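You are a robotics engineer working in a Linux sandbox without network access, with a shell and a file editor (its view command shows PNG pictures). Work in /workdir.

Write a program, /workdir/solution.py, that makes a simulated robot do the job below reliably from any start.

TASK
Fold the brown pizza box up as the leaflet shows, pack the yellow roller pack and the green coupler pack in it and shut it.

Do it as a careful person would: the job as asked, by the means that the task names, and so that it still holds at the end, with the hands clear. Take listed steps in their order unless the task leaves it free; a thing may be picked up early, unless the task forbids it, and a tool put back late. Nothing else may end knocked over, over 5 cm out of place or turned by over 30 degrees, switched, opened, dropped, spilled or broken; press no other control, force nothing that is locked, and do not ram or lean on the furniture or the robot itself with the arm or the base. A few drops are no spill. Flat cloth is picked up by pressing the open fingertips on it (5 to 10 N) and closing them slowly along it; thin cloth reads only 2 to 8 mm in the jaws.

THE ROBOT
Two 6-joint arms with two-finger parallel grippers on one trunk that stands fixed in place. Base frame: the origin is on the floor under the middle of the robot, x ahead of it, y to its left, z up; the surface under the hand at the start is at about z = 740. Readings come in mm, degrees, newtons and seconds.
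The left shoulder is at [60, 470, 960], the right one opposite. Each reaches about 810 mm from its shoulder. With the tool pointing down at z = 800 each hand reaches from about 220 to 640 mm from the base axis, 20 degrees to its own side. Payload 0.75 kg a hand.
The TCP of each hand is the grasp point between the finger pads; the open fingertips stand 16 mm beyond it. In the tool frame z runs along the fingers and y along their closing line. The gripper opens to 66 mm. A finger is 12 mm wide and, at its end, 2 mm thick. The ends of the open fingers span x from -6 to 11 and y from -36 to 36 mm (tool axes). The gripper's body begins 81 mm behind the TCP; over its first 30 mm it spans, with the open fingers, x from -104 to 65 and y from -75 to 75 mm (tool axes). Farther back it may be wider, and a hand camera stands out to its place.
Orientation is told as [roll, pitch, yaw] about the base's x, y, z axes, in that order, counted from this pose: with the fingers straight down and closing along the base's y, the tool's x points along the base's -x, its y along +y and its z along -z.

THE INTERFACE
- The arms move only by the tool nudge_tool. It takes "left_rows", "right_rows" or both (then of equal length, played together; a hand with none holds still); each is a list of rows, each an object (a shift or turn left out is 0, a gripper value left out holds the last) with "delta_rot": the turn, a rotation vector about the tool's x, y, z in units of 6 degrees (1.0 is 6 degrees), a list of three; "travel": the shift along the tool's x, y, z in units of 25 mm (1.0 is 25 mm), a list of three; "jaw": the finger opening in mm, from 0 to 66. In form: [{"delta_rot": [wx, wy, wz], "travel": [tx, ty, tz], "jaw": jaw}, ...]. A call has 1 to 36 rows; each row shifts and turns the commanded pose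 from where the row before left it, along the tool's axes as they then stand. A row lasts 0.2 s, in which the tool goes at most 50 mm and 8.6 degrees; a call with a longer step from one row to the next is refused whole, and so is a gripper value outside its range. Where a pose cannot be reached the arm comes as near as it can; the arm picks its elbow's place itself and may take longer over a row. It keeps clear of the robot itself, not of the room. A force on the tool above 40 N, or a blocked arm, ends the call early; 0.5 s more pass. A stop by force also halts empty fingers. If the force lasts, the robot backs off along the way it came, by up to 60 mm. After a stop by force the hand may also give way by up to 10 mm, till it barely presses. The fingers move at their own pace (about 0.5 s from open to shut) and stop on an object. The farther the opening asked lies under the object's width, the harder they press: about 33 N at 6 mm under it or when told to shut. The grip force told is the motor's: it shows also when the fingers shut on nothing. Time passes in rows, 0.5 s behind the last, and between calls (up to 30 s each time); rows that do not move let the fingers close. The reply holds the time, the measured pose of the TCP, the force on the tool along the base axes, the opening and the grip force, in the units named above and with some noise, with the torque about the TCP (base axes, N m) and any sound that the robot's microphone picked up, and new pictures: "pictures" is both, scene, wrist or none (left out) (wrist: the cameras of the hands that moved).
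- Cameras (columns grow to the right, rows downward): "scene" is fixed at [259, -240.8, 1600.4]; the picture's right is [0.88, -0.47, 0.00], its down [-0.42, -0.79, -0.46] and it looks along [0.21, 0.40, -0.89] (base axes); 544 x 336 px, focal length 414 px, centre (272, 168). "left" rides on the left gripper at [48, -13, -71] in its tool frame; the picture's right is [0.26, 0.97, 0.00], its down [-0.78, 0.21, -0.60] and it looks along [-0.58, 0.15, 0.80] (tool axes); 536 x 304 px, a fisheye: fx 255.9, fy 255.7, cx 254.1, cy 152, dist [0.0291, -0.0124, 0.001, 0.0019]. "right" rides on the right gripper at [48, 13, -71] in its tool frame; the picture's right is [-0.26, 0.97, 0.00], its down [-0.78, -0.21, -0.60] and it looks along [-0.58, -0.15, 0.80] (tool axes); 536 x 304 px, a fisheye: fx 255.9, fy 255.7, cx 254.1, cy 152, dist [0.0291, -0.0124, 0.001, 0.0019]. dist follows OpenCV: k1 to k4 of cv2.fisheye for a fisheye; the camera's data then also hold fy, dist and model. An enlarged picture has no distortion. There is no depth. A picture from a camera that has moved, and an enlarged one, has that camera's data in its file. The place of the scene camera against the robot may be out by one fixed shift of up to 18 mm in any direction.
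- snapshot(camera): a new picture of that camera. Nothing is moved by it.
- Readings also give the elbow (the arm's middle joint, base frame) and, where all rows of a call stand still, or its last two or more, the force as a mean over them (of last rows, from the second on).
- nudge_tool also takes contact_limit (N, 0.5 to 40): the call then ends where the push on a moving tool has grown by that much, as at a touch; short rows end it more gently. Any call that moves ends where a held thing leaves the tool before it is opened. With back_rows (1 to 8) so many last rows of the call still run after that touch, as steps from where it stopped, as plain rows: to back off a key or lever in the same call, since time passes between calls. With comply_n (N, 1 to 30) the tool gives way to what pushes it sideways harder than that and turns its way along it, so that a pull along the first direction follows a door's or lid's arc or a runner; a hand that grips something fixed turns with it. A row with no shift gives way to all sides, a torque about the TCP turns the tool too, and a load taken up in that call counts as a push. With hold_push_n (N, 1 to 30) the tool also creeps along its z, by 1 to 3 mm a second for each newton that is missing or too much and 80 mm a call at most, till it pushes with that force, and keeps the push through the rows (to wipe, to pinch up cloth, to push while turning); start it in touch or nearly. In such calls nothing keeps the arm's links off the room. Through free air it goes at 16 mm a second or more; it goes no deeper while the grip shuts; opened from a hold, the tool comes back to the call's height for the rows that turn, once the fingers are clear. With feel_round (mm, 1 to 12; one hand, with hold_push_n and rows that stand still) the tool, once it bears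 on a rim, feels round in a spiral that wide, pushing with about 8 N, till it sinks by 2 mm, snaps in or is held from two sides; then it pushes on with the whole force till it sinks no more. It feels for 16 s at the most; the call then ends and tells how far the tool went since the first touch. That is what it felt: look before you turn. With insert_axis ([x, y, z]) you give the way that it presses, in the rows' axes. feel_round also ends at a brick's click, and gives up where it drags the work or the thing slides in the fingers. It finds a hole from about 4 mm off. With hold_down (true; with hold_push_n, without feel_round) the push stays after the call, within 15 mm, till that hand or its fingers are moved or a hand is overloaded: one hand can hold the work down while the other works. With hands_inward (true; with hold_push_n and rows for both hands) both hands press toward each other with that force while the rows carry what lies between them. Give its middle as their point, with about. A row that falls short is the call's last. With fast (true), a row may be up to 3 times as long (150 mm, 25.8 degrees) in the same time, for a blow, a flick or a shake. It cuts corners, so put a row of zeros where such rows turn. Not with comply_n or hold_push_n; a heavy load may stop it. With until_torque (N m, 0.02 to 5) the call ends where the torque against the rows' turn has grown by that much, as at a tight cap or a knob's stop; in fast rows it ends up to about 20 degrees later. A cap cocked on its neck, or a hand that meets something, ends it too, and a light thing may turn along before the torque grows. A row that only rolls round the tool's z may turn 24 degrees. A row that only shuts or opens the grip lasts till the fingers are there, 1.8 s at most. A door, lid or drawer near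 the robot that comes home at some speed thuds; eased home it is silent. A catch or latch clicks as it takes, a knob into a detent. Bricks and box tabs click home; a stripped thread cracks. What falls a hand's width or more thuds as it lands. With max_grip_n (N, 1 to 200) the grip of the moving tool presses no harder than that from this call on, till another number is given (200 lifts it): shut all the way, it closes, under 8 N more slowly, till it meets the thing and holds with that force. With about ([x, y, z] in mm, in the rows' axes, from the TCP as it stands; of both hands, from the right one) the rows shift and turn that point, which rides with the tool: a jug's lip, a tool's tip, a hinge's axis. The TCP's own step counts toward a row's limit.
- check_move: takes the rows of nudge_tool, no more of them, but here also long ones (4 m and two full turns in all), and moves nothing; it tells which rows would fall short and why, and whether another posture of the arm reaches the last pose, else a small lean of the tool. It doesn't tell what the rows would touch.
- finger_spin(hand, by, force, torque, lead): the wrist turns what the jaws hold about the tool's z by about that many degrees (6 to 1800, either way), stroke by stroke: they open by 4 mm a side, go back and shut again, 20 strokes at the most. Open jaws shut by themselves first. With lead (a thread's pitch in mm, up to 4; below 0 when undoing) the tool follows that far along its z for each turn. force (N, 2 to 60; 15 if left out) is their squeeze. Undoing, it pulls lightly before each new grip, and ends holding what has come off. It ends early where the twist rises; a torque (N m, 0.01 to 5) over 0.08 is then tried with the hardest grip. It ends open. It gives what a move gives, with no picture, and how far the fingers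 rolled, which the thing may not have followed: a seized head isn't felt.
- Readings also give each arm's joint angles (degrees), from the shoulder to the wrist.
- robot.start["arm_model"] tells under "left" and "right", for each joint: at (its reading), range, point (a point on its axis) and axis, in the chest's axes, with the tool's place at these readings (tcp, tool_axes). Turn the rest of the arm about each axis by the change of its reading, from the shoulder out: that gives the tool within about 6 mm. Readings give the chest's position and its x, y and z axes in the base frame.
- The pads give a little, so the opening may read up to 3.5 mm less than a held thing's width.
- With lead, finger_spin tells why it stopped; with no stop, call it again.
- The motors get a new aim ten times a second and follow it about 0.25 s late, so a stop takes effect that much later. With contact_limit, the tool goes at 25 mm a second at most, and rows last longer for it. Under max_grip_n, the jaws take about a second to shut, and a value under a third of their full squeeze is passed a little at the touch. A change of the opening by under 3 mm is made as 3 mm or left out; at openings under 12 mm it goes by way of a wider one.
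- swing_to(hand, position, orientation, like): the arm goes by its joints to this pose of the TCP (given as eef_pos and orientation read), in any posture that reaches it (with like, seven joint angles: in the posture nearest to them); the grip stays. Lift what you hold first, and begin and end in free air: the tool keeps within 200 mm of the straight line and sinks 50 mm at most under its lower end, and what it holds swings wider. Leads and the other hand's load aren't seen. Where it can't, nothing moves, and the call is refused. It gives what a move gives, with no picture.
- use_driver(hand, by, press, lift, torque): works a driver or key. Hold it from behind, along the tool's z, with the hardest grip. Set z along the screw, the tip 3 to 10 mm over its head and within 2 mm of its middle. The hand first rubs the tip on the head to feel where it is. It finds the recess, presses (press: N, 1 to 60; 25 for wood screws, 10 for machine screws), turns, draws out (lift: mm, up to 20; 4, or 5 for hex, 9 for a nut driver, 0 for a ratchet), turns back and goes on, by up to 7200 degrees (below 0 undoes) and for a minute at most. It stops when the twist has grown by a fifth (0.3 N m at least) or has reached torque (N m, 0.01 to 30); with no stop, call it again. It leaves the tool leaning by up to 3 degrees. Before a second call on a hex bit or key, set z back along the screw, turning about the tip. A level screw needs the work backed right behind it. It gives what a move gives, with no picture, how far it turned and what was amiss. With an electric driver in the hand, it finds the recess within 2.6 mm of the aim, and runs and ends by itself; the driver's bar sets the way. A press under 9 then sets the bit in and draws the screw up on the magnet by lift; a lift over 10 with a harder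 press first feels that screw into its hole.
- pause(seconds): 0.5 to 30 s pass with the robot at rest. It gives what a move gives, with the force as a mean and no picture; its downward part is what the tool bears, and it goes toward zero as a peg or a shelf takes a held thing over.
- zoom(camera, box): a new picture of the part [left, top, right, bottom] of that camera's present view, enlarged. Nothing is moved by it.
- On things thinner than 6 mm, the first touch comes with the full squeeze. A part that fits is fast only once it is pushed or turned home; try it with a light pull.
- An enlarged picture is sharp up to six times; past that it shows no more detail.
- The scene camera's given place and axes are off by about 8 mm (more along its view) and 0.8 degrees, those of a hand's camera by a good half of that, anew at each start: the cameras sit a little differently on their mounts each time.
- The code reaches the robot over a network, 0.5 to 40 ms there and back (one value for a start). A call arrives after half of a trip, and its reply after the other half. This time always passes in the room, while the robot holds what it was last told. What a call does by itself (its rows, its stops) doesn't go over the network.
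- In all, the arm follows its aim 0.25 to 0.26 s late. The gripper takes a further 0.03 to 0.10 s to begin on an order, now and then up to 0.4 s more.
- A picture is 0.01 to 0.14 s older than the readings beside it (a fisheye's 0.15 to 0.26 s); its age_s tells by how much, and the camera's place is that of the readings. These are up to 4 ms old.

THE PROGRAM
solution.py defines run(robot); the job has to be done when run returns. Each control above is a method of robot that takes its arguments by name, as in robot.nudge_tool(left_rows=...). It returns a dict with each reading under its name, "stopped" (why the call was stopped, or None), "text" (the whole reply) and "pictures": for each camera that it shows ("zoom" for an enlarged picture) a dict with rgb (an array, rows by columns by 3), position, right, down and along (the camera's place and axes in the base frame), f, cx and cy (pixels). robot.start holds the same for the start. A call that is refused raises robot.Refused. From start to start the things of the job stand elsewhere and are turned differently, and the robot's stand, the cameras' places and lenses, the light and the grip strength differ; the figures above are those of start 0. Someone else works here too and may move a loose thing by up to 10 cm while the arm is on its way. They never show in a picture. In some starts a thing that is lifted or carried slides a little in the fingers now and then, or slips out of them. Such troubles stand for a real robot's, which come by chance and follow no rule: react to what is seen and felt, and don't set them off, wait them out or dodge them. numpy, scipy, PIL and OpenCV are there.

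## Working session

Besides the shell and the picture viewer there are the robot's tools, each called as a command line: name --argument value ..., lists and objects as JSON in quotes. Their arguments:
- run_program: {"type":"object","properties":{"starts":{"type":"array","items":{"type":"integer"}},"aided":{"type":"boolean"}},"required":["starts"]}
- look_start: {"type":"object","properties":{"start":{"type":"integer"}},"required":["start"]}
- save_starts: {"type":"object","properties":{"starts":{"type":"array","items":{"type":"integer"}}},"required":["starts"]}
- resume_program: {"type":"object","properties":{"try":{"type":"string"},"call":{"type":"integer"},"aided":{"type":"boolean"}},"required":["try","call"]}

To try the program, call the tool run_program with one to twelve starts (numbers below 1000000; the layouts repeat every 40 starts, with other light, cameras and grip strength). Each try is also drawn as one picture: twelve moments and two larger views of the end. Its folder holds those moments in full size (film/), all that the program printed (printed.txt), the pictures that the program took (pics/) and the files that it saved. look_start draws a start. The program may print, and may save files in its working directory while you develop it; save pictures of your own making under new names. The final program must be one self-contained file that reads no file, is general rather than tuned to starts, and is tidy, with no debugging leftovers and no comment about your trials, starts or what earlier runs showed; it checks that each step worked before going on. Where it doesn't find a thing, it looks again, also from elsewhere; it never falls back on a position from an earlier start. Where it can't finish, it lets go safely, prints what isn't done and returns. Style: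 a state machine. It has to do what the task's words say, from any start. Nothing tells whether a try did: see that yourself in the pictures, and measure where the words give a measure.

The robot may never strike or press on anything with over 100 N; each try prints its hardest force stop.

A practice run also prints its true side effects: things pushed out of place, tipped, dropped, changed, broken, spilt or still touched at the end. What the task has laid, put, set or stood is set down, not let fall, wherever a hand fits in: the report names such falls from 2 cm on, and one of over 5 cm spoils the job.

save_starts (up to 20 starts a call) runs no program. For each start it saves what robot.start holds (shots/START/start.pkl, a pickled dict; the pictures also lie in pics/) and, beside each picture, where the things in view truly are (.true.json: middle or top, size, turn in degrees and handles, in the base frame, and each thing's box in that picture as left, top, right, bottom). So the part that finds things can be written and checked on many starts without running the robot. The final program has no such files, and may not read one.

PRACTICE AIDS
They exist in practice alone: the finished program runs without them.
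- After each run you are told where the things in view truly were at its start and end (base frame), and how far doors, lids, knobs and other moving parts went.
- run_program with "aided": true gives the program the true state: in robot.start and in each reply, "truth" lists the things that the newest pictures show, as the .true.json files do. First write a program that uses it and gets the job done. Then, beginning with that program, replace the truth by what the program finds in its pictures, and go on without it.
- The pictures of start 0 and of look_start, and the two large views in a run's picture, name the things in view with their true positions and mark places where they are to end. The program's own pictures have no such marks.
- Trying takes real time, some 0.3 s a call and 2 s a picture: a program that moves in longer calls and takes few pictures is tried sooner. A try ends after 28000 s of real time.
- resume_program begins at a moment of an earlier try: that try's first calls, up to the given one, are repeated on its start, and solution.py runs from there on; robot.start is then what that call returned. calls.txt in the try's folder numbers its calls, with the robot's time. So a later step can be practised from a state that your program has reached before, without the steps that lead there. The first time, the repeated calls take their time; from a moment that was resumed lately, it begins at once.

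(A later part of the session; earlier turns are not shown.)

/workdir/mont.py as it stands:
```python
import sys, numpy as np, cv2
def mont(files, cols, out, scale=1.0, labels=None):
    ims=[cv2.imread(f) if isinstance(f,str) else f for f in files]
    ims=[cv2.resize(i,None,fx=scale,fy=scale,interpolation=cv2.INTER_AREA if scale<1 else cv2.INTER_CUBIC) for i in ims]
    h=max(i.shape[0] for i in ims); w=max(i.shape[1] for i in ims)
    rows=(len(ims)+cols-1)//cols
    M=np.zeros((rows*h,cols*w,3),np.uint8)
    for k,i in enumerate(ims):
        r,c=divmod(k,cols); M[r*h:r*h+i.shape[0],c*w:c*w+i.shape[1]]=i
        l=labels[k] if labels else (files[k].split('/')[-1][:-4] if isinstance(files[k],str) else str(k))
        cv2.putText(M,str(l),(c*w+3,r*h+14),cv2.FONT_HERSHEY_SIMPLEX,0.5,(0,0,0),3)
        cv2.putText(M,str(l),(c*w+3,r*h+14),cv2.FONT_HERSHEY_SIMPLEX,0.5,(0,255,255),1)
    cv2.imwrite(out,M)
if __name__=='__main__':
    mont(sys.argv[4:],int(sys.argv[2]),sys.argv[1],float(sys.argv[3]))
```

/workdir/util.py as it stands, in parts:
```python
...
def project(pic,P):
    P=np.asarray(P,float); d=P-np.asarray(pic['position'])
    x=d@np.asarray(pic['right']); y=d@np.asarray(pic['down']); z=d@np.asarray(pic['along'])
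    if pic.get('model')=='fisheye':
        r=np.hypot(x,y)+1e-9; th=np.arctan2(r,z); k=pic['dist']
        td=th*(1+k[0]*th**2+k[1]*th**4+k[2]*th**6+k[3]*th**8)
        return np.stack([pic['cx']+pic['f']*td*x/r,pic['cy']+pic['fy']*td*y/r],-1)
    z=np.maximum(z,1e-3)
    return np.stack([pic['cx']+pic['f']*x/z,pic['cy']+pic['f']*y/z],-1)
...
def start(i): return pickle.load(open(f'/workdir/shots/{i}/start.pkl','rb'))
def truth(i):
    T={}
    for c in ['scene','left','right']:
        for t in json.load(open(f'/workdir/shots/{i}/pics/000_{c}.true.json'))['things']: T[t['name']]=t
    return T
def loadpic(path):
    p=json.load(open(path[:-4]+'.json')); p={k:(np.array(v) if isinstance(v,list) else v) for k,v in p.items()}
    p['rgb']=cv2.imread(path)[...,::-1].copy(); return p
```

View /workdir/view/a.png

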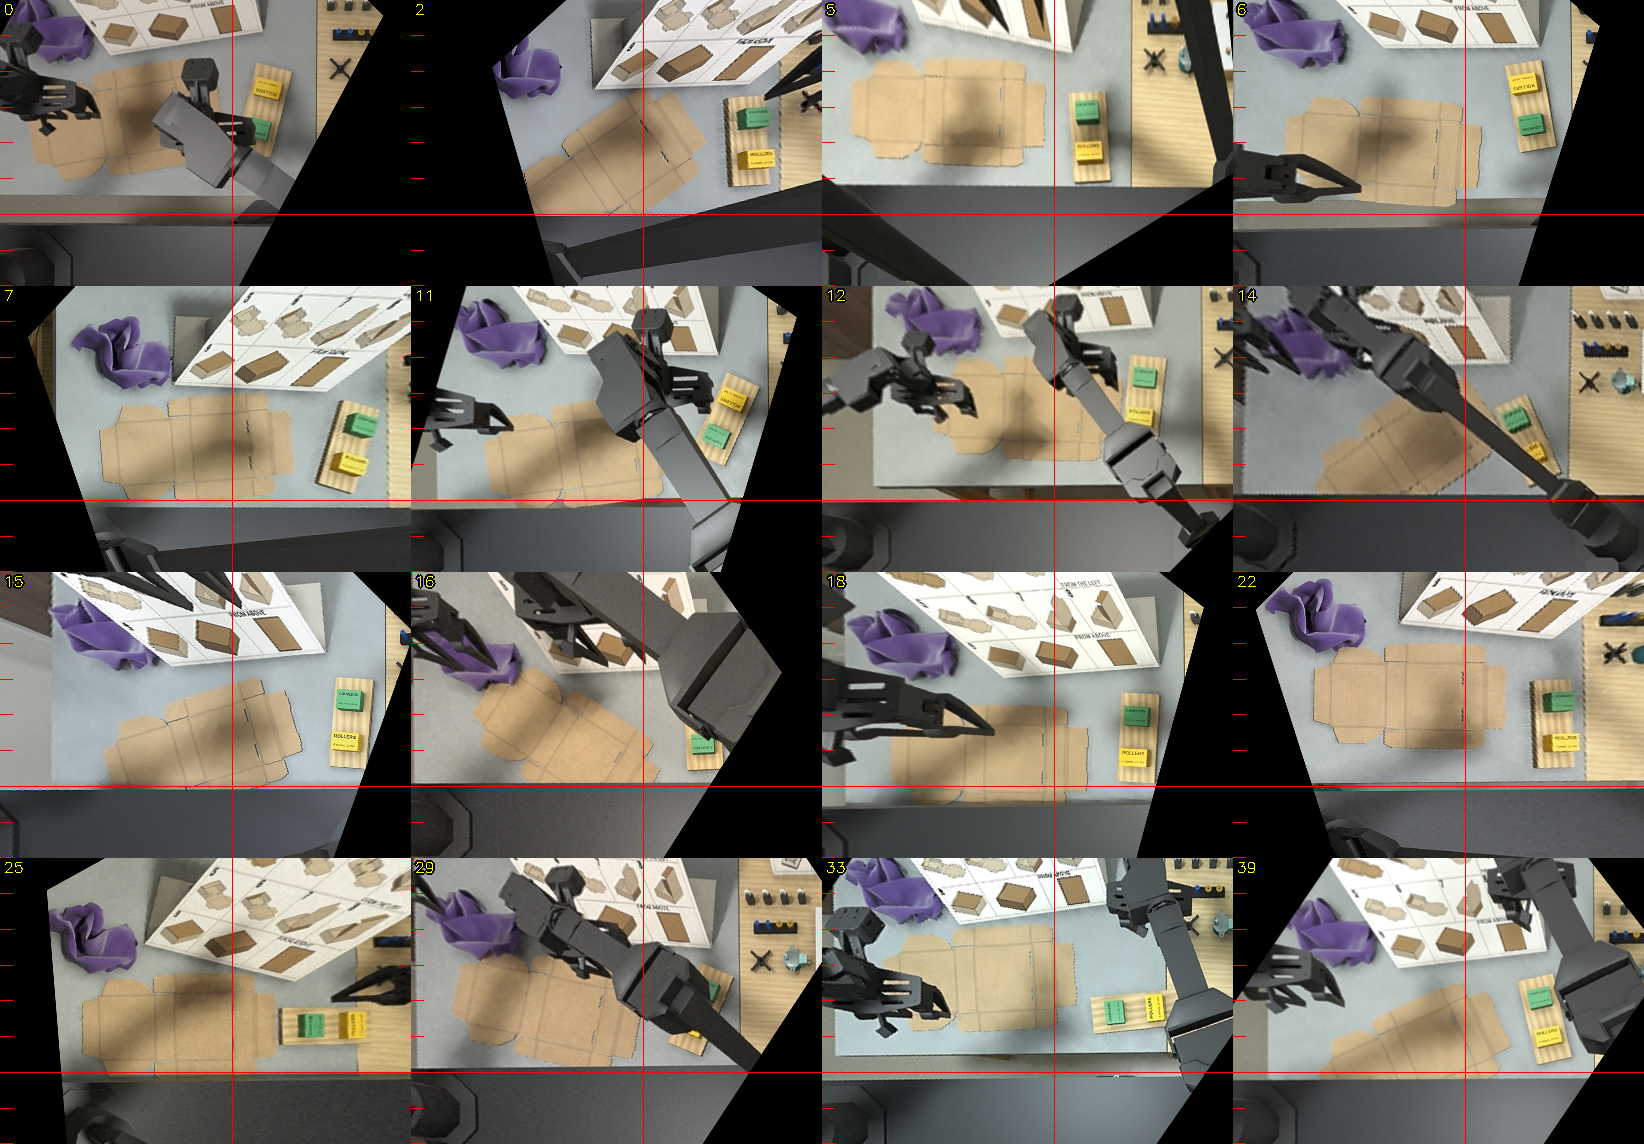

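```bash
cd /workdir; cat > kin.py <<'E'
import numpy as np
from scipy.spatial.transform import Rotation as Rot
D=np.pi/180
def rx(a): c,s=np.cos(a*D),np.sin(a*D); return np.array([[1,0,0],[0,c,-s],[0,s,c]])
def ry(a): c,s=np.cos(a*D),np.sin(a*D); return np.array([[c,0,s],[0,1,0],[-s,0,c]])
def rz(a): c,s=np.cos(a*D),np.sin(a*D); return np.array([[c,-s,0],[s,c,0],[0,0,1]])
DOWN=np.diag([-1.,1,-1])
def rpy(o): return rz(o[2])@ry(o[1])@rx(o[0])@DOWN
def expv(v): return Rot.from_rotvec(np.asarray(v,float)*D).as_matrix()
def logm(R): return Rot.from_matrix(R).as_rotvec()/D
FIX=np.array([[0,0,1.],[0,1,0],[-1,0,0]])
SIDE={'left':-1,'right':1}
UP=np.array([59.55,0,300.]); FORE=300.; HAND=199.7
def shoulder(h): return np.array([60.,-470*SIDE[h],960.])
def fk(h,q,full=False):
    s=SIDE[h]; p0=shoulder(h)
    R1=rz(s*q[0]); R2=R1@ry(q[1]); p1=p0+R2@UP
    R3=R2@ry(q[2]-90); p2=p1+R3[:,0]*FORE
    R4=R3@rx(s*q[3]); R5=R4@ry(q[4]); R=R5@rx(s*q[5])@FIX
    p=p2+R[:,2]*HAND
    if not full: return p,R
    ax=np.array([[0,0,s],R1[:,1],R1[:,1],s*R3[:,0],R4[:,1],s*R5[:,0]]); pts=np.array([p0,p0,p1,p2,p2,p2])
    return p,R,ax,pts
def jac(h,q):
    p,R,ax,pts=fk(h,q,True)
    return np.vstack([np.cross(ax,p-pts).T,ax.T])
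LO=np.array([-175,-104,2,-175,-105,-175.]); HI=np.array([175,70,178,175,126,175.])
def ik(h,p,R,flip=False):
    s=SIDE[h]; w=p-R[:,2]*HAND-shoulder(h)
    az=np.arctan2(w[1],w[0])/D; r=np.hypot(w[0],w[1]); d=np.hypot(r,w[2]); L=np.hypot(UP[0],UP[2])
    if d>L+FORE-0.01: return None
    a=np.arccos(np.clip((L*L+d*d-FORE**2)/(2*L*d),-1,1))/D; b=np.arccos(np.clip((L*L+FORE**2-d*d)/(2*L*FORE),-1,1))/D
    off=np.arctan2(UP[0],UP[2])/D
    q1=np.arctan2(r,w[2])/D-a-off; q2=180-b+off
    M=(rz(az)@ry(q1+q2-90)).T@R@FIX.T
    f=-1 if flip else 1
    q4=f*np.arccos(np.clip(M[0,0],-1,1))/D
    q3=np.arctan2(f*M[1,0],-f*M[2,0])/D; q5=np.arctan2(f*M[0,1],f*M[0,2])/D
    return np.array([s*az,q1,q2,s*q3,q4,s*q5])
E
python3 - <<'E'
from kin import *
from util import *
E=[]
for i in range(40):
    s=start(i)
    for h in SIDE:
        m=s['arm_model'][h]; q=np.array(m['at'])[[0,1,3,4,5,6]]
        p,R=fk(h,q); E.append(np.r_[R.T@(p-np.array(m['tcp'])-[0,0,960]),logm(R.T@np.array(m['tool_axes']).T), R.T@(p-s[h+'_eef_pos']),logm(R.T@rpy(s[h+'_orientation'])),ik(h,p,R)-q])
np.set_printoptions(precision=2,suppress=True,linewidth=160)
print(np.mean(E,0));print(np.std(E,0))
# mean geometry in the box frame
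acc={}
nom={'left side':(-91.5,0),'right side':(91.5,0),'back wall':(0,81.5),'front wall':(0,-81.5),'lid':(0,135),'inner wall':(0,-141.5),'lid flap':(0,288),'left lid wing':(-87,211.5),'right lid wing':(87,211.5),'left back ear':(-118.3,78.3),'right back ear':(118.3,78.3),'left front ear':(-118.3,-78.3),'right front ear':(118.3,-78.3),'wall top':(0,-134.5)}
for i in range(40):
    T=truth(i); b=T['brown pizza box']
    A=[(0,0)];B=[b['centre'][:2]]
    for n,v in nom.items():
        if 'brown pizza box '+n in T: A.append(v);B.append(T['brown pizza box '+n]['pivot'][:2])
    A=np.array(A,float);B=np.array(B); a=(A-A.mean(0))@[1,1j]; c=(B-B.mean(0))@[1,1j]; yaw=np.angle(np.sum(c*a.conj()))/D
    R=rz(yaw); o=np.r_[B.mean(0)-R[:2,:2]@A.mean(0),740]
    for n,t in T.items():
        if n.startswith('brown'):
            for k in ['centre','pivot','top']:
                if k in t: acc.setdefault((n[16:],k),[]).append(R.T@(np.array(t[k])-o))
            if 'handles' in t: acc.setdefault((n[16:],'h'),[]).append(R.T@(np.array(t['handles'][0])-o))
            if 'now' in t: acc.setdefault((n[16:],'now'),[]).append([t['now']]+t['shut_open'])
for k in sorted(acc): print(k,np.mean(acc[k],0),np.std(acc[k],0),len(acc[k]))
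E
```

```text
[ 0.07 -0.   -0.04 -0.   -0.05 -0.    0.06 -0.03 -0.04 -0.   -0.05 -0.01 -0.    0.   -0.   -0.    0.    0.  ]
[0.03 0.04 0.04 0.   0.   0.05 0.12 0.12 0.11 0.03 0.03 0.05 0.   0.   0.   0.   0.   0.  ]
('', 'centre') [-0.  -0.   1.2] [0.27 0.3  0.4 ] 40
('back wall', 'centre') [ -0.04 108.2    1.21] [0.3  0.29 0.4 ] 39
('back wall', 'now') [ 0.03 90.    0.  ] [0.05 0.   0.  ] 39
('back wall', 'pivot') [ 0.01 81.67  1.18] [0.27 0.26 0.38] 39
('front wall', 'centre') [   0.01 -108.31    1.21] [0.31 0.29 0.41] 38
('front wall', 'now') [ 0. 90.  0.] [0. 0. 0.] 38
('front wall', 'pivot') [  0.03 -81.53   1.21] [0.25 0.26 0.41] 38
('inner wall', 'centre') [  -0.04 -167.5     1.19] [0.35 0.27 0.4 ] 36
('inner wall', 'h') [   0.05 -185.59    1.19] [0.32 0.24 0.4 ] 36
('inner wall', 'now') [ 0. 90.  0.] [0. 0. 0.] 36
('inner wall', 'pivot') [   0.08 -141.33    1.19] [0.23 0.27 0.4 ] 36
('inside', 'top') [0.03 1.69 3.  ] [0.32 0.27 0.  ] 40
('left back ear', 'centre') [-118.    107.58    1.19] [0.36 0.33 0.39] 37
('left back ear', 'h') [-107.5   130.18    1.19] [0.28 0.29 0.39] 37
('left back ear', 'now') [ 0. 90.  0.] [0. 0. 0.] 37
('left back ear', 'pivot') [-118.78   78.14    1.16] [0.25 0.28 0.37] 37
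('left front ear', 'centre') [-118.01 -107.56    1.11] [0.28 0.32 0.32] 35
('left front ear', 'h') [-107.48 -130.16    1.14] [0.27 0.33 0.35] 35
('left front ear', 'now') [ 0. 90.  0.] [0. 0. 0.] 35
('left front ear', 'pivot') [-118.79  -78.16    1.11] [0.27 0.25 0.32] 35
('left lid wing', 'centre') [-107.44  214.6     1.2 ] [0.29 0.26 0.54] 15
('left lid wing', 'h') [-123.88  227.12    1.2 ] [0.2  0.32 0.54] 15
('left lid wing', 'now') [ 0. 90.  0.] [0. 0. 0.] 15
('left lid wing', 'pivot') [-86.91 211.37   1.2 ] [0.26 0.27 0.54] 15
('left side', 'centre') [-118.19    0.05    1.15] [0.32 0.31 0.36] 39
('left side', 'now') [ 0. 90.  0.] [0. 0. 0.] 39
('left side', 'pivot') [-91.51   0.04   1.15] [0.27 0.23 0.36] 39
('lid', 'centre') [ -0.05 211.29   1.2 ] [0.33 0.3  0.49] 25
('lid', 'now') [ 0.04 90.    0.  ] [0.16 0.   0.  ] 25
('lid', 'pivot') [  0.2  134.75   1.16] [0.24 0.23 0.37] 25
('lid flap', 'centre') [  0.59 309.98   1.  ] [0. 0. 0.] 1
('lid flap', 'h') [  0.11 324.98   1.  ] [0. 0. 0.] 1
('lid flap', 'now') [ 0. 90.  0.] [0. 0. 0.] 1
('lid flap', 'pivot') [  0.3  287.96   1.  ] [0. 0. 0.] 1
('right back ear', 'centre') [118.03 107.55   1.23] [0.32 0.25 0.42] 31
('right back ear', 'h') [113.77 130.22   1.23] [0.29 0.31 0.42] 31
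('right back ear', 'now') [ 0. 90.  0.] [0. 0. 0.] 31
('right back ear', 'pivot') [118.67  78.14   1.19] [0.23 0.27 0.4 ] 31
('right front ear', 'centre') [ 117.98 -107.56    1.31] [0.36 0.33 0.46] 26
('right front ear', 'h') [ 113.76 -130.16    1.31] [0.26 0.31 0.46] 26
('right front ear', 'now') [ 0. 90.  0.] [0. 0. 0.] 26
('right front ear', 'pivot') [118.69 -78.22   1.31] [0.31 0.27 0.46] 26
('right lid wing', 'centre') [107.58 214.45   1.6 ] [0.27 0.28 0.8 ] 5
('right lid wing', 'h') [123.85 227.11   1.6 ] [0.07 0.34 0.8 ] 5
('right lid wing', 'now') [ 0. 90.  0.] [0. 0. 0.] 5
('right lid wing', 'pivot') [ 86.64 211.46   1.6 ] [0.3  0.26 0.8 ] 5
('right side', 'centre') [118.23   0.06   1.19] [0.31 0.26 0.39] 37
('right side', 'now') [ 0. 90.  0.] [0. 0. 0.] 37
('right side', 'pivot') [91.57  0.05  1.19] [0.29 0.24 0.39] 37
('wall top', 'centre') [   0.09 -138.15    1.22] [0.28 0.26 0.41] 37
('wall top', 'now') [ 0. 90.  0.] [0. 0. 0.] 37
('wall top', 'pivot') [   0.07 -134.58    1.22] [0.27 0.26 0.41] 37
```

```bash
cd /workdir; cat > dev.py <<'E'
import numpy as np, pickle, os
from kin import *
np.set_printoptions(precision=1,suppress=True,linewidth=200)
def unit(v): v=np.asarray(v,float); return v/np.linalg.norm(v)
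def frame(z,y):
    z=unit(z); y=np.asarray(y,float); y=unit(y-z*(y@z)); return np.array([np.cross(y,z),y,z]).T
LOGF=None
def log(*a):
    global LOGF
    if LOGF is None: LOGF=open('log.txt','w')
    print(*a,file=LOGF,flush=True)
class Rig:
    def __init__(s,robot):
        s.robot=robot; s.r=robot.start; s.n=0; s.rec=[]; s.T={}
        s.cmd={h:s.pose(h) for h in SIDE}; s.jaw={h:66 for h in SIDE}; s.note(robot.start,'start')
    def note(s,r,what):
        for t in r.get('truth',[]): s.T[t['name'].replace('brown pizza box ','')]=t
        s.rec.append(dict(n=s.n,what=what,cmd=dict(s.cmd),r={k:v for k,v in r.items() if k!='pictures'}))
    def save(s): pickle.dump(s.rec,open('rec.pkl','wb'))
    def call(s,name,**k):
        r=getattr(s.robot,name)(**k); s.n+=1
        if 'left_eef_pos' in r: s.r=r
        s.note(r,name); return r
    def pose(s,h): return np.array(s.r[h+'_eef_pos']),rpy(s.r[h+'_orientation'])
    def q(s,h): return np.array(s.r[h+'_joint angles'])[[0,1,3,4,5,6]]
    def force(s,h): return np.array(s.r[h+'_contact_force'])
    def angles(s): return {n:t['now'] for n,t in s.T.items() if 'now' in t and abs(t['now'])>0.5}
    def box(s): t=s.T['brown pizza box']; return t['centre'],t['yaw'],t['tilt']
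    def go(s,left=None,right=None,mm=25,deg=6,**opt):
        P={h:(w if isinstance(w,list) else [w]) for h,w in (('left',left),('right',right)) if w is not None}
        n=max(len(w) for w in P.values()); cur={h:s.cmd[h] for h in P}; seq={h:[] for h in P}
        for i in range(n):
            tg={h:P[h][min(i,len(P[h])-1)] for h in P}
            k=max(max(np.linalg.norm(tg[h][0]-cur[h][0])/mm,np.linalg.norm(logm(cur[h][1].T@tg[h][1]))/deg) for h in P); k=max(1,int(np.ceil(k-1e-6)))
            for h in P:
                w=logm(cur[h][1].T@tg[h][1]); j0=s.jaw[h]
                if len(tg[h])>2: s.jaw[h]=tg[h][2]
                for j in range(1,k+1): seq[h].append((cur[h][0]+(tg[h][0]-cur[h][0])*j/k,cur[h][1]@expv(w*j/k),j0+(s.jaw[h]-j0)*j/k))
                cur[h]=tg[h][:2]
        N=len(next(iter(seq.values())))
        for a in range(0,N,36):
            k={}
            for h in P:
                rows=[]; p,R=s.cmd[h]
                for p2,R2,j in seq[h][a:a+36]:
                    rows.append(dict(travel=list(map(float,R.T@(p2-p)/25)),delta_rot=list(map(float,logm(R.T@R2)/6)),jaw=float(np.clip(j,0,66)))); p,R=p2,R2
                k[h+'_rows']=rows; s.cmd[h]=(p,R)
            r=s.call('nudge_tool',**k,**opt)
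            extra=[l for l in r['text'].split('\n') if not l.startswith(('left_','right_','chest','time','left joints','right joints'))]
            if extra: log('  !',s.n,extra)
            if r['stopped']:
                for h in P: s.cmd[h]=s.pose(h)
                break
        return r
    def err(s,h,p,R):
        pm,Rm=s.pose(h); return p-pm,logm(R@Rm.T)
    def settle(s,h,p,R,n=3,tol=1.0,gain=1.0):
        for i in range(n):
            e,w=s.err(h,p,R)
            if np.linalg.norm(e)<tol and np.linalg.norm(w)<0.7: break
            s.go(**{h:(s.cmd[h][0]+gain*e,expv(gain*w)@s.cmd[h][1])})
        return s.err(h,p,R)
    def grip(s,h,jaw,**k): return s.go(**{h:[(*s.cmd[h],jaw)]*3},**k)
    def snap(s,c): return s.call('snapshot',camera=c)['pictures'][c]
    def zoom(s,c,box): return s.call('zoom',camera=c,box=[float(b) for b in box])['pictures']['zoom']
    def look(s,P,half=150):
        from util import project
        pic=s.scene; u,v=project(pic,P); d=np.linalg.norm(np.asarray(P)-pic['position']); r=half*pic['f']/d
        return s.zoom('scene',[max(0,u-r*1.6),max(0,v-r),min(544,u+r*1.6),min(336,v+r)])
    def mark(s,name):
        pickle.dump(dict(cmd=s.cmd,jaw=s.jaw,scene=s.scene,T=s.T,n=s.n,x=getattr(s,'x',None)),open(f'mark_{name}.pkl','wb')); log('MARK',name,s.n)
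    def restore(s,path):
        d=pickle.load(open(path,'rb')); s.cmd=d['cmd']; s.jaw=d['jaw']; s.scene=d['scene']; s.T=d['T']; s.x=d['x']
E
cat > solution.py <<'E'
import sys; sys.path.insert(0,'/workdir')
from dev import *
def run(robot):
    g=Rig(robot); g.scene=robot.start['pictures']['scene']
    rng=np.random.default_rng(1)
    g.go(left=(np.array([300,420,1100.]),rz(-20)@DOWN),right=(np.array([300,-300,1050.]),rz(20)@DOWN))
    for P in ([380,0,741],[380,130,741],[390,260,741],[400,380,741]): g.look(P,130)
    # gripper shape
    P=np.array([330,-130,1000.])
    for yaw in (0,-90,90):
        for jaw in (66,0):
            g.go(right=(P,rz(yaw-15)@ry(0)@rx(-42)@DOWN if 0 else rz(-12)@rx(-35)@rz(yaw)@DOWN,jaw)); g.grip('right',jaw)
            p,R=g.pose('right'); g.look(p-R[:,2]*60,110); log(g.n,yaw,jaw,g.q('right'))
            if yaw==0: g.snap('right')
    g.go(right=(np.array([300,-300,1050.]),rz(20)@DOWN,66))
    c=np.array([380,126,741.])
    for h in ('left','right'):
        k=0
        while k<22:
            yaw=rng.uniform(-130,130)+SIDE[h]*40; tilt=rng.uniform(0,50); az=SIDE[h]*rng.uniform(20,110)
            R=rz(az)@ry(-tilt)@rz(-az)@rz(yaw)@DOWN
            along=R@np.array([-0.58,-0.15*SIDE[h],0.8])
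            if along[2]>-0.6: continue
            tgt=c+np.r_[rng.uniform(-40,40),rng.uniform(-80,80)-SIDE[h]*50,0]
            cam=tgt-along*rng.uniform(230,330); p=cam-R@np.array([48,13*SIDE[h],-71])
            q=ik(h,p,R)
            if q is None or (q<LO+15).any() or (q>HI-8).any() or q[4]<15 or p[2]<850 or p[0]<240 or p[0]>450: continue
            q0=g.q(h); way=[fk(h,q0+(q-q0)*t) for t in np.linspace(0,1,8)[1:]]
            if min(w[0][2] for w in way)<840 or max(w[0][0] for w in way)>470 or min(w[0][0] for w in way)<230: continue
            g.go(**{h:way},mm=40,deg=8); g.settle(h,p,R,1); g.snap(h); log(g.n,h,p,g.q(h),g.err(h,p,R)); k+=1
        q=ik(h,np.array([300,-350*SIDE[h],1080.]),rz(20*SIDE[h])@DOWN); q0=g.q(h)
        g.go(**{h:[fk(h,q0+(q-q0)*t) for t in np.linspace(0,1,8)[1:]]},mm=40,deg=8)
    g.save()
E
```

```text
(no output)
```

run_program --starts '[6]'

```text
start 6: the program ran to its end; ended at 212 s after 158 calls; force stops 0; side effects: none; picture: runs/005_start6/film.png
truly, at the start (base frame, mm): brown pizza box middle [380.0, 126.0, 741.0], turned -5.0 degrees; yellow roller pack middle [556.0, -203.0, 757.0], turned 99.0 degrees; brown pizza box inside top [381.0, 128.0, 743.0], turned -5.0 degrees; green coupler pack middle [447.0, -221.0, 757.0], turned 99.0 degrees; brown pizza box back wall middle [390.0, 234.0, 741.0], turned to -0.0 degrees (shut 90.0, open 0.0); brown pizza box left back ear middle [272.0, 244.0, 741.0], turned to 0.0 degrees (shut 90.0, open 0.0); brown pizza box left side middle [263.0, 136.0, 741.0], turned to -0.0 degrees (shut 90.0, open 0.0); brown pizza box right back ear middle [507.0, 224.0, 741.0], turned to 0.0 degrees (shut 90.0, open 0.0); brown pizza box right side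 middle [498.0, 117.0, 741.0], turned to 0.0 degrees (shut 90.0, open 0.0); brown pizza box lid middle [398.0, 337.0, 741.0], turned to 0.0 degrees (shut 90.0, open 0.0); brown pizza box front wall middle [371.0, 19.0, 741.0], turned to -0.0 degrees (shut 90.0, open 0.0); brown pizza box left lid wing middle [291.0, 349.0, 741.0], turned to 0.0 degrees (shut 90.0, open 0.0); brown pizza box left front ear middle [254.0, 29.0, 741.0], turned to -0.0 degrees (shut 90.0, open 0.0); brown pizza box right lid wing middle [506.0, 331.0, 741.0], turned to 0.0 degrees (shut 90.0, open 0.0); brown pizza box wall top middle [369.0, -11.0, 741.0], turned to -0.0 degrees (shut 90.0, open 0.0); brown pizza box right front ear middle [489.0, 9.0, 741.0], turned to -0.0 degrees (shut 90.0, open 0.0)
truly, at the end (base frame, mm): brown pizza box middle [380.0, 126.0, 741.0], turned -5.0 degrees; yellow roller pack middle [556.0, -203.0, 757.0], turned 99.0 degrees; brown pizza box inside top [381.0, 128.0, 743.0], turned -5.0 degrees; green coupler pack middle [447.0, -221.0, 757.0], turned 99.0 degrees; brown pizza box left lid wing middle [291.0, 349.0, 741.0], turned to 0.0 degrees (shut 90.0, open 0.0); brown pizza box lid middle [398.0, 337.0, 741.0], turned to 0.0 degrees (shut 90.0, open 0.0); brown pizza box left back ear middle [272.0, 244.0, 741.0], turned to 0.0 degrees (shut 90.0, open 0.0); brown pizza box lid flap middle [407.0, 435.0, 741.0], turned to 0.0 degrees (shut 90.0, open 0.0); brown pizza box back wall middle [390.0, 234.0, 741.0], turned to -0.0 degrees (shut 90.0, open 0.0); brown pizza box right lid wing middle [506.0, 331.0, 741.0], turned to 0.0 degrees (shut 90.0, open 0.0); brown pizza box left side middle [263.0, 136.0, 741.0], turned to -0.0 degrees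 (shut 90.0, open 0.0); small plywood board middle [502.0, -212.0, 744.0], turned 99.0 degrees; brown pizza box right back ear middle [507.0, 224.0, 741.0], turned to 0.0 degrees (shut 90.0, open 0.0); cross coupler middle [595.0, -385.0, 753.0], turned -45.0 degrees
truly, parts that move: brown pizza box back wall turns from 90 (shut) to 0 (open) degrees: -0 at the start, -0 to -0 on the way, -0 at the end; brown pizza box left back ear turns from 90 (shut) to 0 (open) degrees: 0 at the start, 0 to 0 on the way, 0 at the end; brown pizza box left side turns from 90 (shut) to 0 (open) degrees: -0 at the start, -0 to -0 on the way, -0 at the end; brown pizza box right back ear turns from 90 (shut) to 0 (open) degrees: 0 at the start, 0 to 0 on the way, 0 at the end; brown pizza box right side turns from 90 (shut) to 0 (open) degrees: 0 at the start, 0 to 0 on the way, 0 at the end; brown pizza box lid turns from 90 (shut) to 0 (open) degrees: 0 at the start, 0 to 0 on the way, 0 at the end; brown pizza box front wall turns from 90 (shut) to 0 (open) degrees: -0 at the start, -0 to -0 on the way, -0 at the end; brown pizza box left lid wing turns from 90 (shut) to 0 (open) degrees: 0 at the start, 0 to 0 on the way, 0 at the end
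```

```bash
cd /workdir; R=runs/005_start6; ls $R/pics | grep png | tr '\n' ' '; cut -c1-200 $R/log.txt | head -30; python3 mont.py view/a.png 3 1 $(ls $R/pics/*zoom.png | tail -6) $(ls $R/pics/*right.png | sed -n 2,3p)
```

```text
000_left.png 000_right.png 000_scene.png 002_zoom.png 003_zoom.png 004_zoom.png 005_zoom.png 009_zoom.png 010_right.png 013_zoom.png 014_right.png 018_zoom.png 021_zoom.png 025_zoom.png 028_zoom.png 033_left.png 037_left.png 041_left.png 045_left.png 048_left.png 052_left.png 055_left.png 059_left.png 062_left.png 066_left.png 069_left.png 073_left.png 077_left.png 080_left.png 083_left.png 087_left.png 090_left.png 094_left.png 097_left.png 101_left.png 104_left.png 107_left.png 112_right.png 116_right.png 119_right.png 122_right.png 126_right.png 130_right.png 133_right.png 136_right.png 140_right.png 143_right.png 147_right.png 150_right.png 153_right.png 156_right.png 160_right.png 163_right.png 166_right.png 170_right.png 173_right.png 176_right.png 180_right.png 183_right.png 8 0 66 [ 56.8  40.5  46.5 -14.5 125.   63.3]
12 0 0 [ 56.8  40.6  46.4 -14.5 125.   63.6]
16 -90 66 [ 56.9  40.6  46.8 -14.3 124.8 153.9]
19 -90 0 [ 56.9  40.6  46.8 -14.3 124.8 153.9]
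22 90 66 [ 56.9  40.6  46.8 -14.5 125.1 -25.7]
25 90 0 [ 56.9  40.6  46.7 -14.5 125.1 -26.2]
29 left [383.8  79.6 920.1] [ 49.5  22.9  86.8   2.8  54.9 124.8] (array([0.3, 0.4, 0.8]), array([-0.1,  0. , -0. ]))
32 left [240.5 235.6 898.1] [ 52.2  -6.7 130.9   0.4  49.3  -0.3] (array([ 1. , -0.9,  0.7]), array([-0.3, -0. ,  0.1]))
35 left [322.4 106.1 977.4] [ 49.1   0.4 113.4  21.4  33.3 114.9] (array([-0.4,  0.5, -0.2]), array([ 0.2, -0.2, -0.2]))
38 left [264.7 264.5 918.1] [ 42.8  -8.7 128.6   3.9  55.8   5. ] (array([ 0.4, -1.2,  1. ]), array([-0.2, -0.4, -0.2]))
41 left [251.5 220.5 911.9] [ 46.3  -6.  127.8  12.8  50.2  23.1] (array([ 0.3, -0. , -0.2]), array([ 0.1,  0.1, -0.2]))
44 left [265.   35.7 937.9] [62.7 20.9 85.3  5.  65.7 95.7] (array([-0.5, -0.9, -0.6]), array([-0.1,  0.1, -0.1]))
47 left [412.   60.3 914.8] [ 48.6  35.3  65.9   1.9  71.8 128.8] (array([-0.7,  0.3,  0.7]), array([-0.3, -0.1, -0.2]))
50 left [287.4 242.7 886.8] [ 24.2  -5.1 146.3  76.8  36.    4.6] (array([-0.5,  0. , -0.8]), array([ 0. ,  0.4, -0. ]))
53 left [300.7  70.7 884.4] [ 58.   25.7  88.1   1.9  63.7 103.3] (array([-1.9, -0.2,  0.3]), array([-0.2,  0.2, -0. ]))
56 left [347.9  33.8 934.6] [ 57.8  27.1  76.3  -3.6  64.7 147.9] (array([-0.2, -0.1,  0. ]), array([-0.1,  0.2,  0. ]))
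59 left [259.9 165.8 887.2] [ 57.    6.2 117.5  -0.7  50.   68.6] (array([ 0.3, -0.5,  0.6]), array([-0.2,  0.1,  0.2]))
62 left [419.9 263.6 894.5] [  28.5   12.1  107.8    3.9   50.2 -115. ] (array([-0.2,  1.1, -0.4]), array([ 0.2,  0.1, -0.2]))
65 left [421.1 197.3 975. ] [ 22.   10.9 101.2  42.6  60.1  85.5] (array([-0.4, -0. ,  0.1]), array([ 0.1, -0.3, -0.3]))
67 left [268.  285.  855.8] [ 42.9  -5.3 140.4  -3.1  34.7   2.7] (array([-0.9,  0.4,  0.1]), array([ 0.2, -0.3, -0.5]))
70 left [292.7 118.7 853.4] [ 62.3  12.6 120.9 -28.9  25.9 115.7] (array([ 0.8,  0. , -0.4]), array([ 0. , -0.1,  0.3]))
73 left [309.9  81.6 881.4] [ 55.8  23.4  92.8   3.8  58.6 104.3] (array([ 0.4, -0.7,  0.9]), array([-0.1, -0.2, -0. ]))
76 left [353.5 156.4 926.2] [ 38.6  13.6 100.7  21.   60.3  77.6] (array([0.1, 0.5, 0.6]), array([-0.1, -0.1,  0.1]))
79 left [290.5  63.6 859.5] [ 64.5  19.6 107.  -16.8  34.6 101.1] (array([ 0.5, -1.1,  0.8]), array([-0.2,  0.1,  0.1]))
82 left [423.4 142.8 926.9] [ 37.6  23.9  83.2  12.4  66.5 123.2] (array([ 1.8,  0.3, -0.8]), array([ 0.1, -0.1, -0.3]))
85 left [428.1 355.4 884.6] [  12.4   10.4  112.6   12.    51.7 -131.7] (array([-0.2, -0.5, -0.1]), array([-0.1, -0. ,  0.2]))
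87 left [298.5 217.4 896.5] [ 33.7  -5.2 139.1  56.1  28.3  40.8] (array([0.6, 0.3, 0.6]), array([ 0.1, -0.2,  0.3]))
90 left [261.2 206.9 866.2] [ 48.7   4.5 125.    9.   46.5  20.7] (array([ 0.3, -0.2,  0.3]), array([-0. ,  0.2,  0.3]))
94 right [306.  -90.  850.4] [ 60.   21.4 103.9  -9.5  42.8 -30.5] (array([ 0.7, -0.2,  0.3]), array([ 0. ,  0.1, -0.3]))
97 right [328.6  -9.1 878.8] [53.1 31.9 81.6 22.  54.6 -7. ] (array([-0.6,  0.1,  0.1]), array([ 0.2, -0.1,  0.5]))
```

View /workdir/view/a.png

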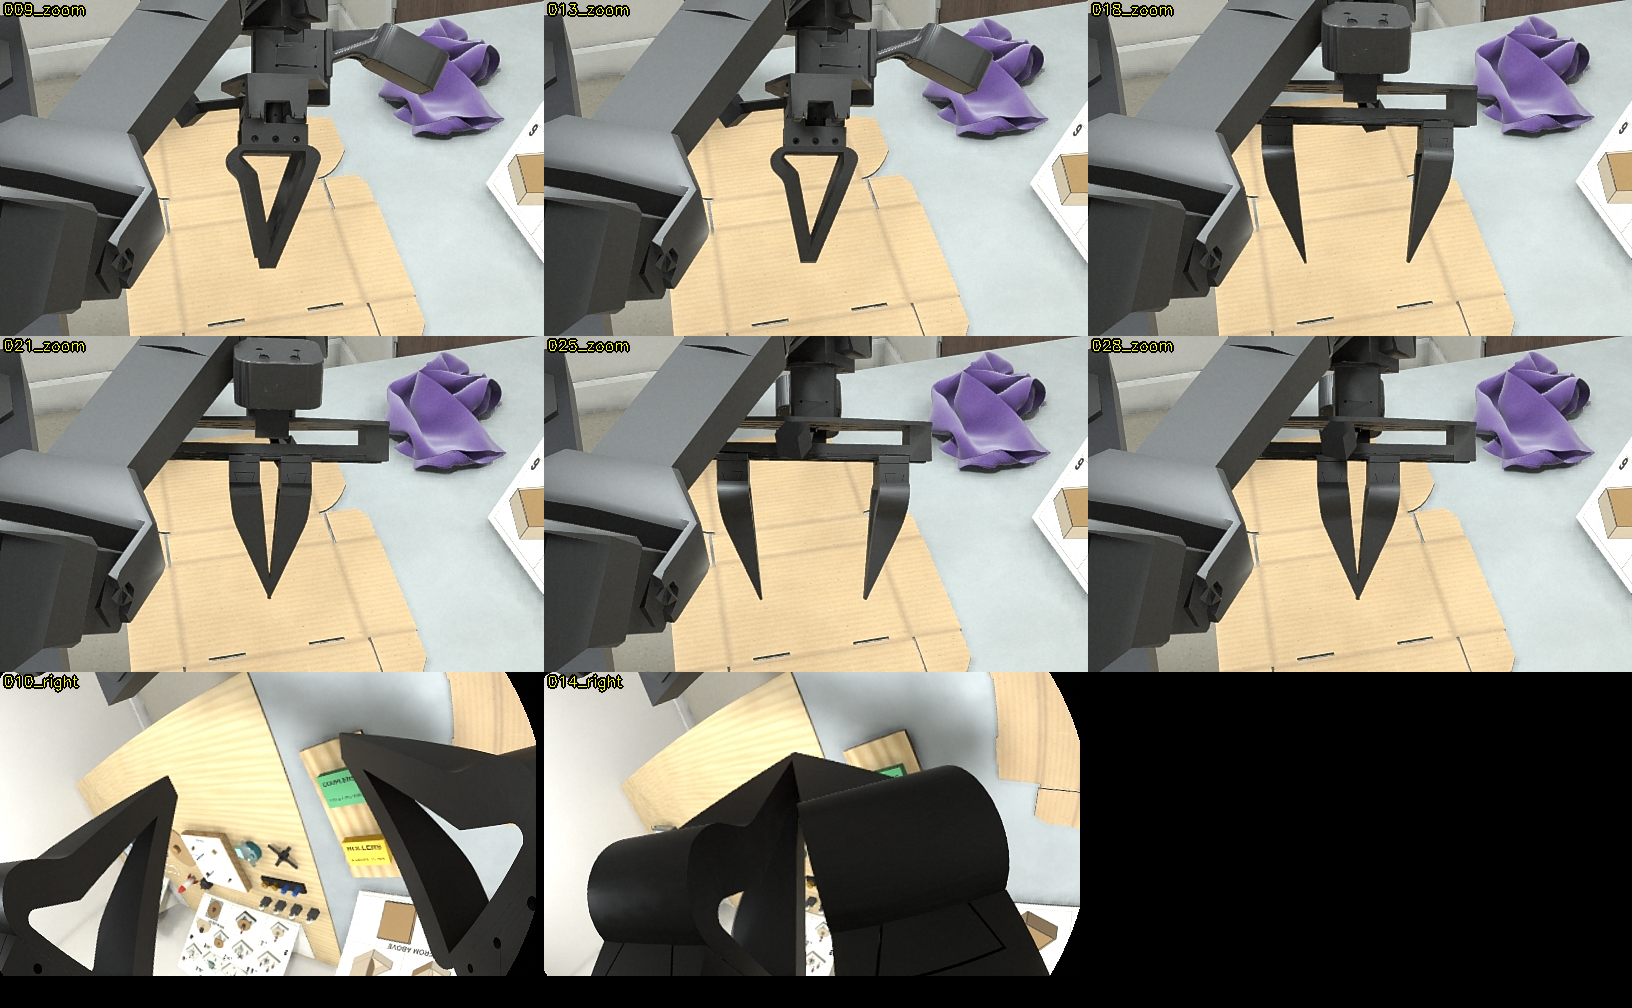

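```bash
cd /workdir; python3 - <<'E'
from util import *
from kin import *
R='runs/005_start6/pics/'
# box-frame rectification, 2.5 px/mm
s=2.5
ys=np.arange(-210,345,1/s); xs=np.arange(-160,160,1/s)
X,Y=np.meshgrid(xs,ys,indexing='ij')
W=np.stack([X,Y,np.full_like(X,3)],-1)@rz(-4.7).T+[380.3,126.3,740]
out=np.zeros(X.shape+(3,),np.uint8)
for f,(a,b) in zip(['002','003','004','005'],[(-300,-60),(-60,60),(60,200),(200,400)]):
    p=loadpic(R+f+'_zoom.png'); uv=project(p,W).astype(np.float32)-0.5
    im=cv2.remap(p['rgb'][...,::-1].copy(),uv[...,0],uv[...,1],cv2.INTER_CUBIC)
    m=(Y>=a)&(Y<b); out[m]=im[m]
cv2.imwrite('view/a.png',out)
import glob
mont(sorted(glob.glob(R+'*left.png'))[1:7]+sorted(glob.glob(R+'*right.png'))[3:6],3,'view/b.png')
E
```

```text
(no output)
```

View /workdir/view/a.png

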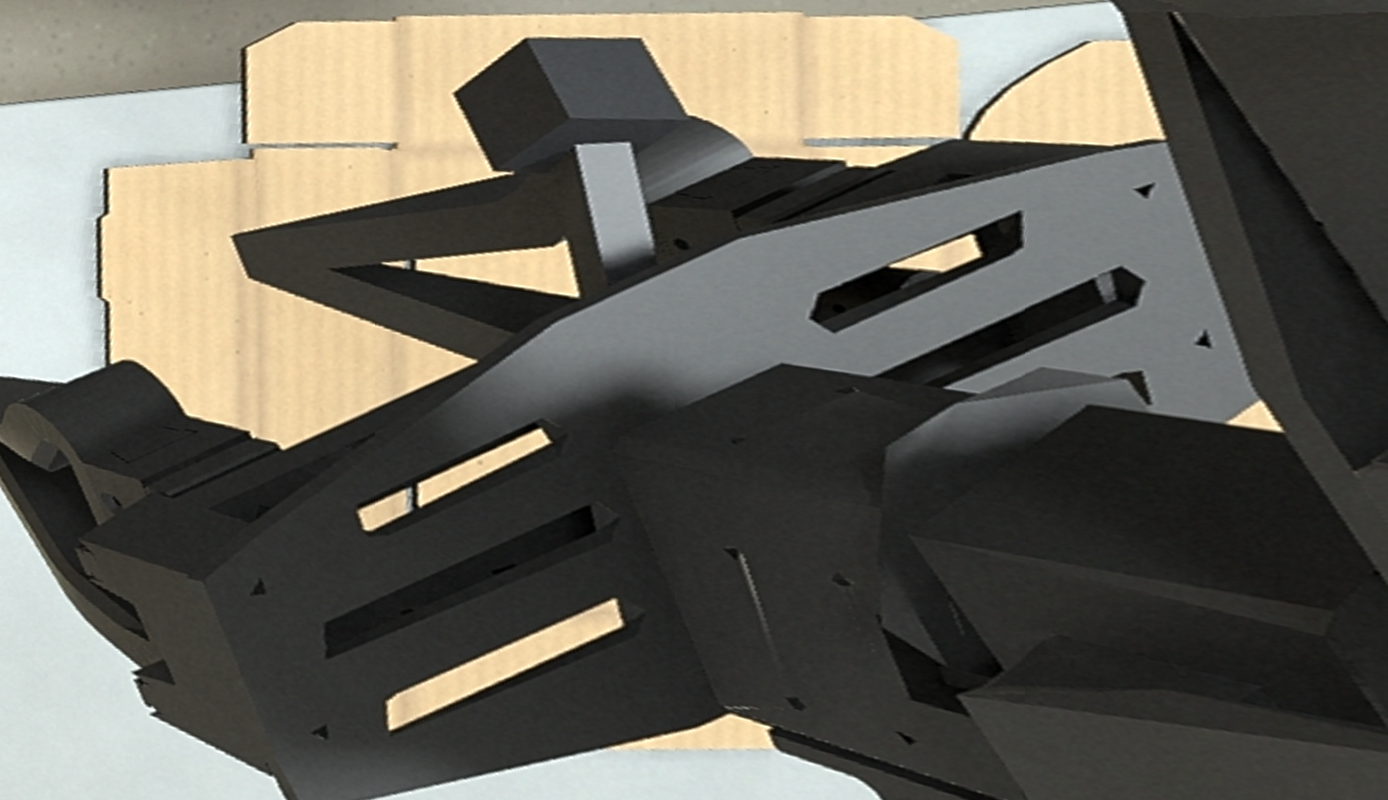

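View /workdir/view/b.png

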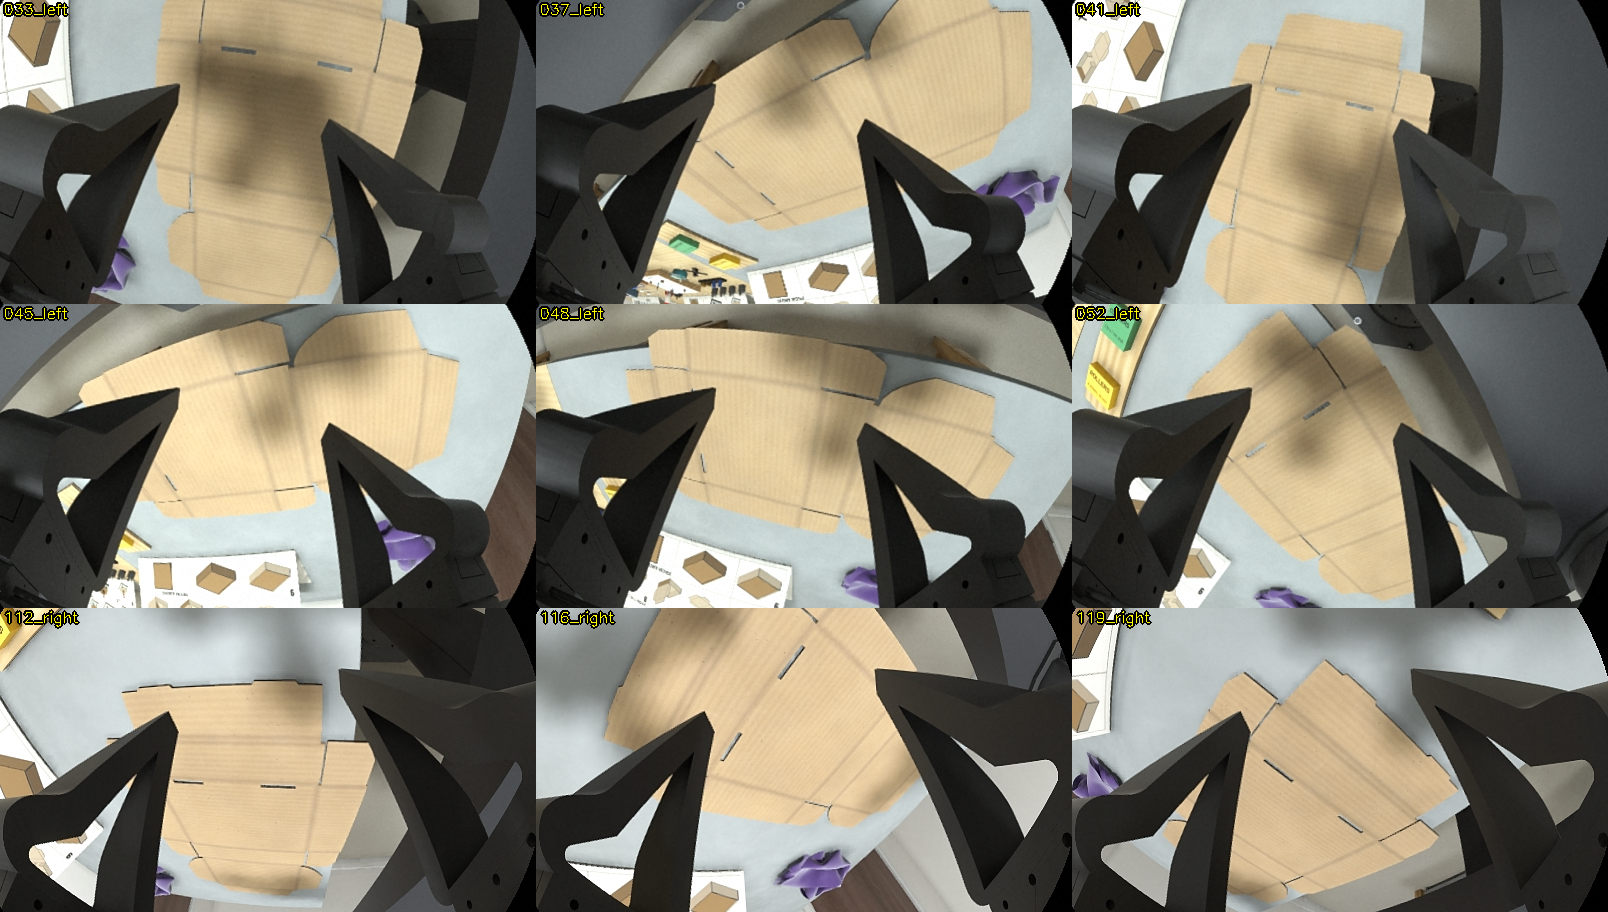

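```bash
cd /workdir; python3 - <<'E'
from util import *
from kin import *
R='runs/003_start6/pics/'
s=2.5
ys=np.arange(-210,345,1/s); xs=np.arange(-160,160,1/s)
X,Y=np.meshgrid(xs,ys,indexing='ij')
W=np.stack([X,Y,np.full_like(X,3)],-1)@rz(-4.7).T+[380.3,126.3,740]
out=np.zeros(X.shape+(3,),np.uint8)
for f,(a,b) in zip(['008','007','009'],[(-300,-20),(-20,30),(30,400)]):
    p=loadpic(R+f+'_zoom.png'); uv=project(p,W).astype(np.float32)-0.5
    im=cv2.remap(p['rgb'][...,::-1].copy(),uv[...,0],uv[...,1],cv2.INTER_CUBIC)
    m=(Y>=a)&(Y<b); out[m]=im[m]
cv2.imwrite('view/a.png',out)
E
```

```text
(no output)
```

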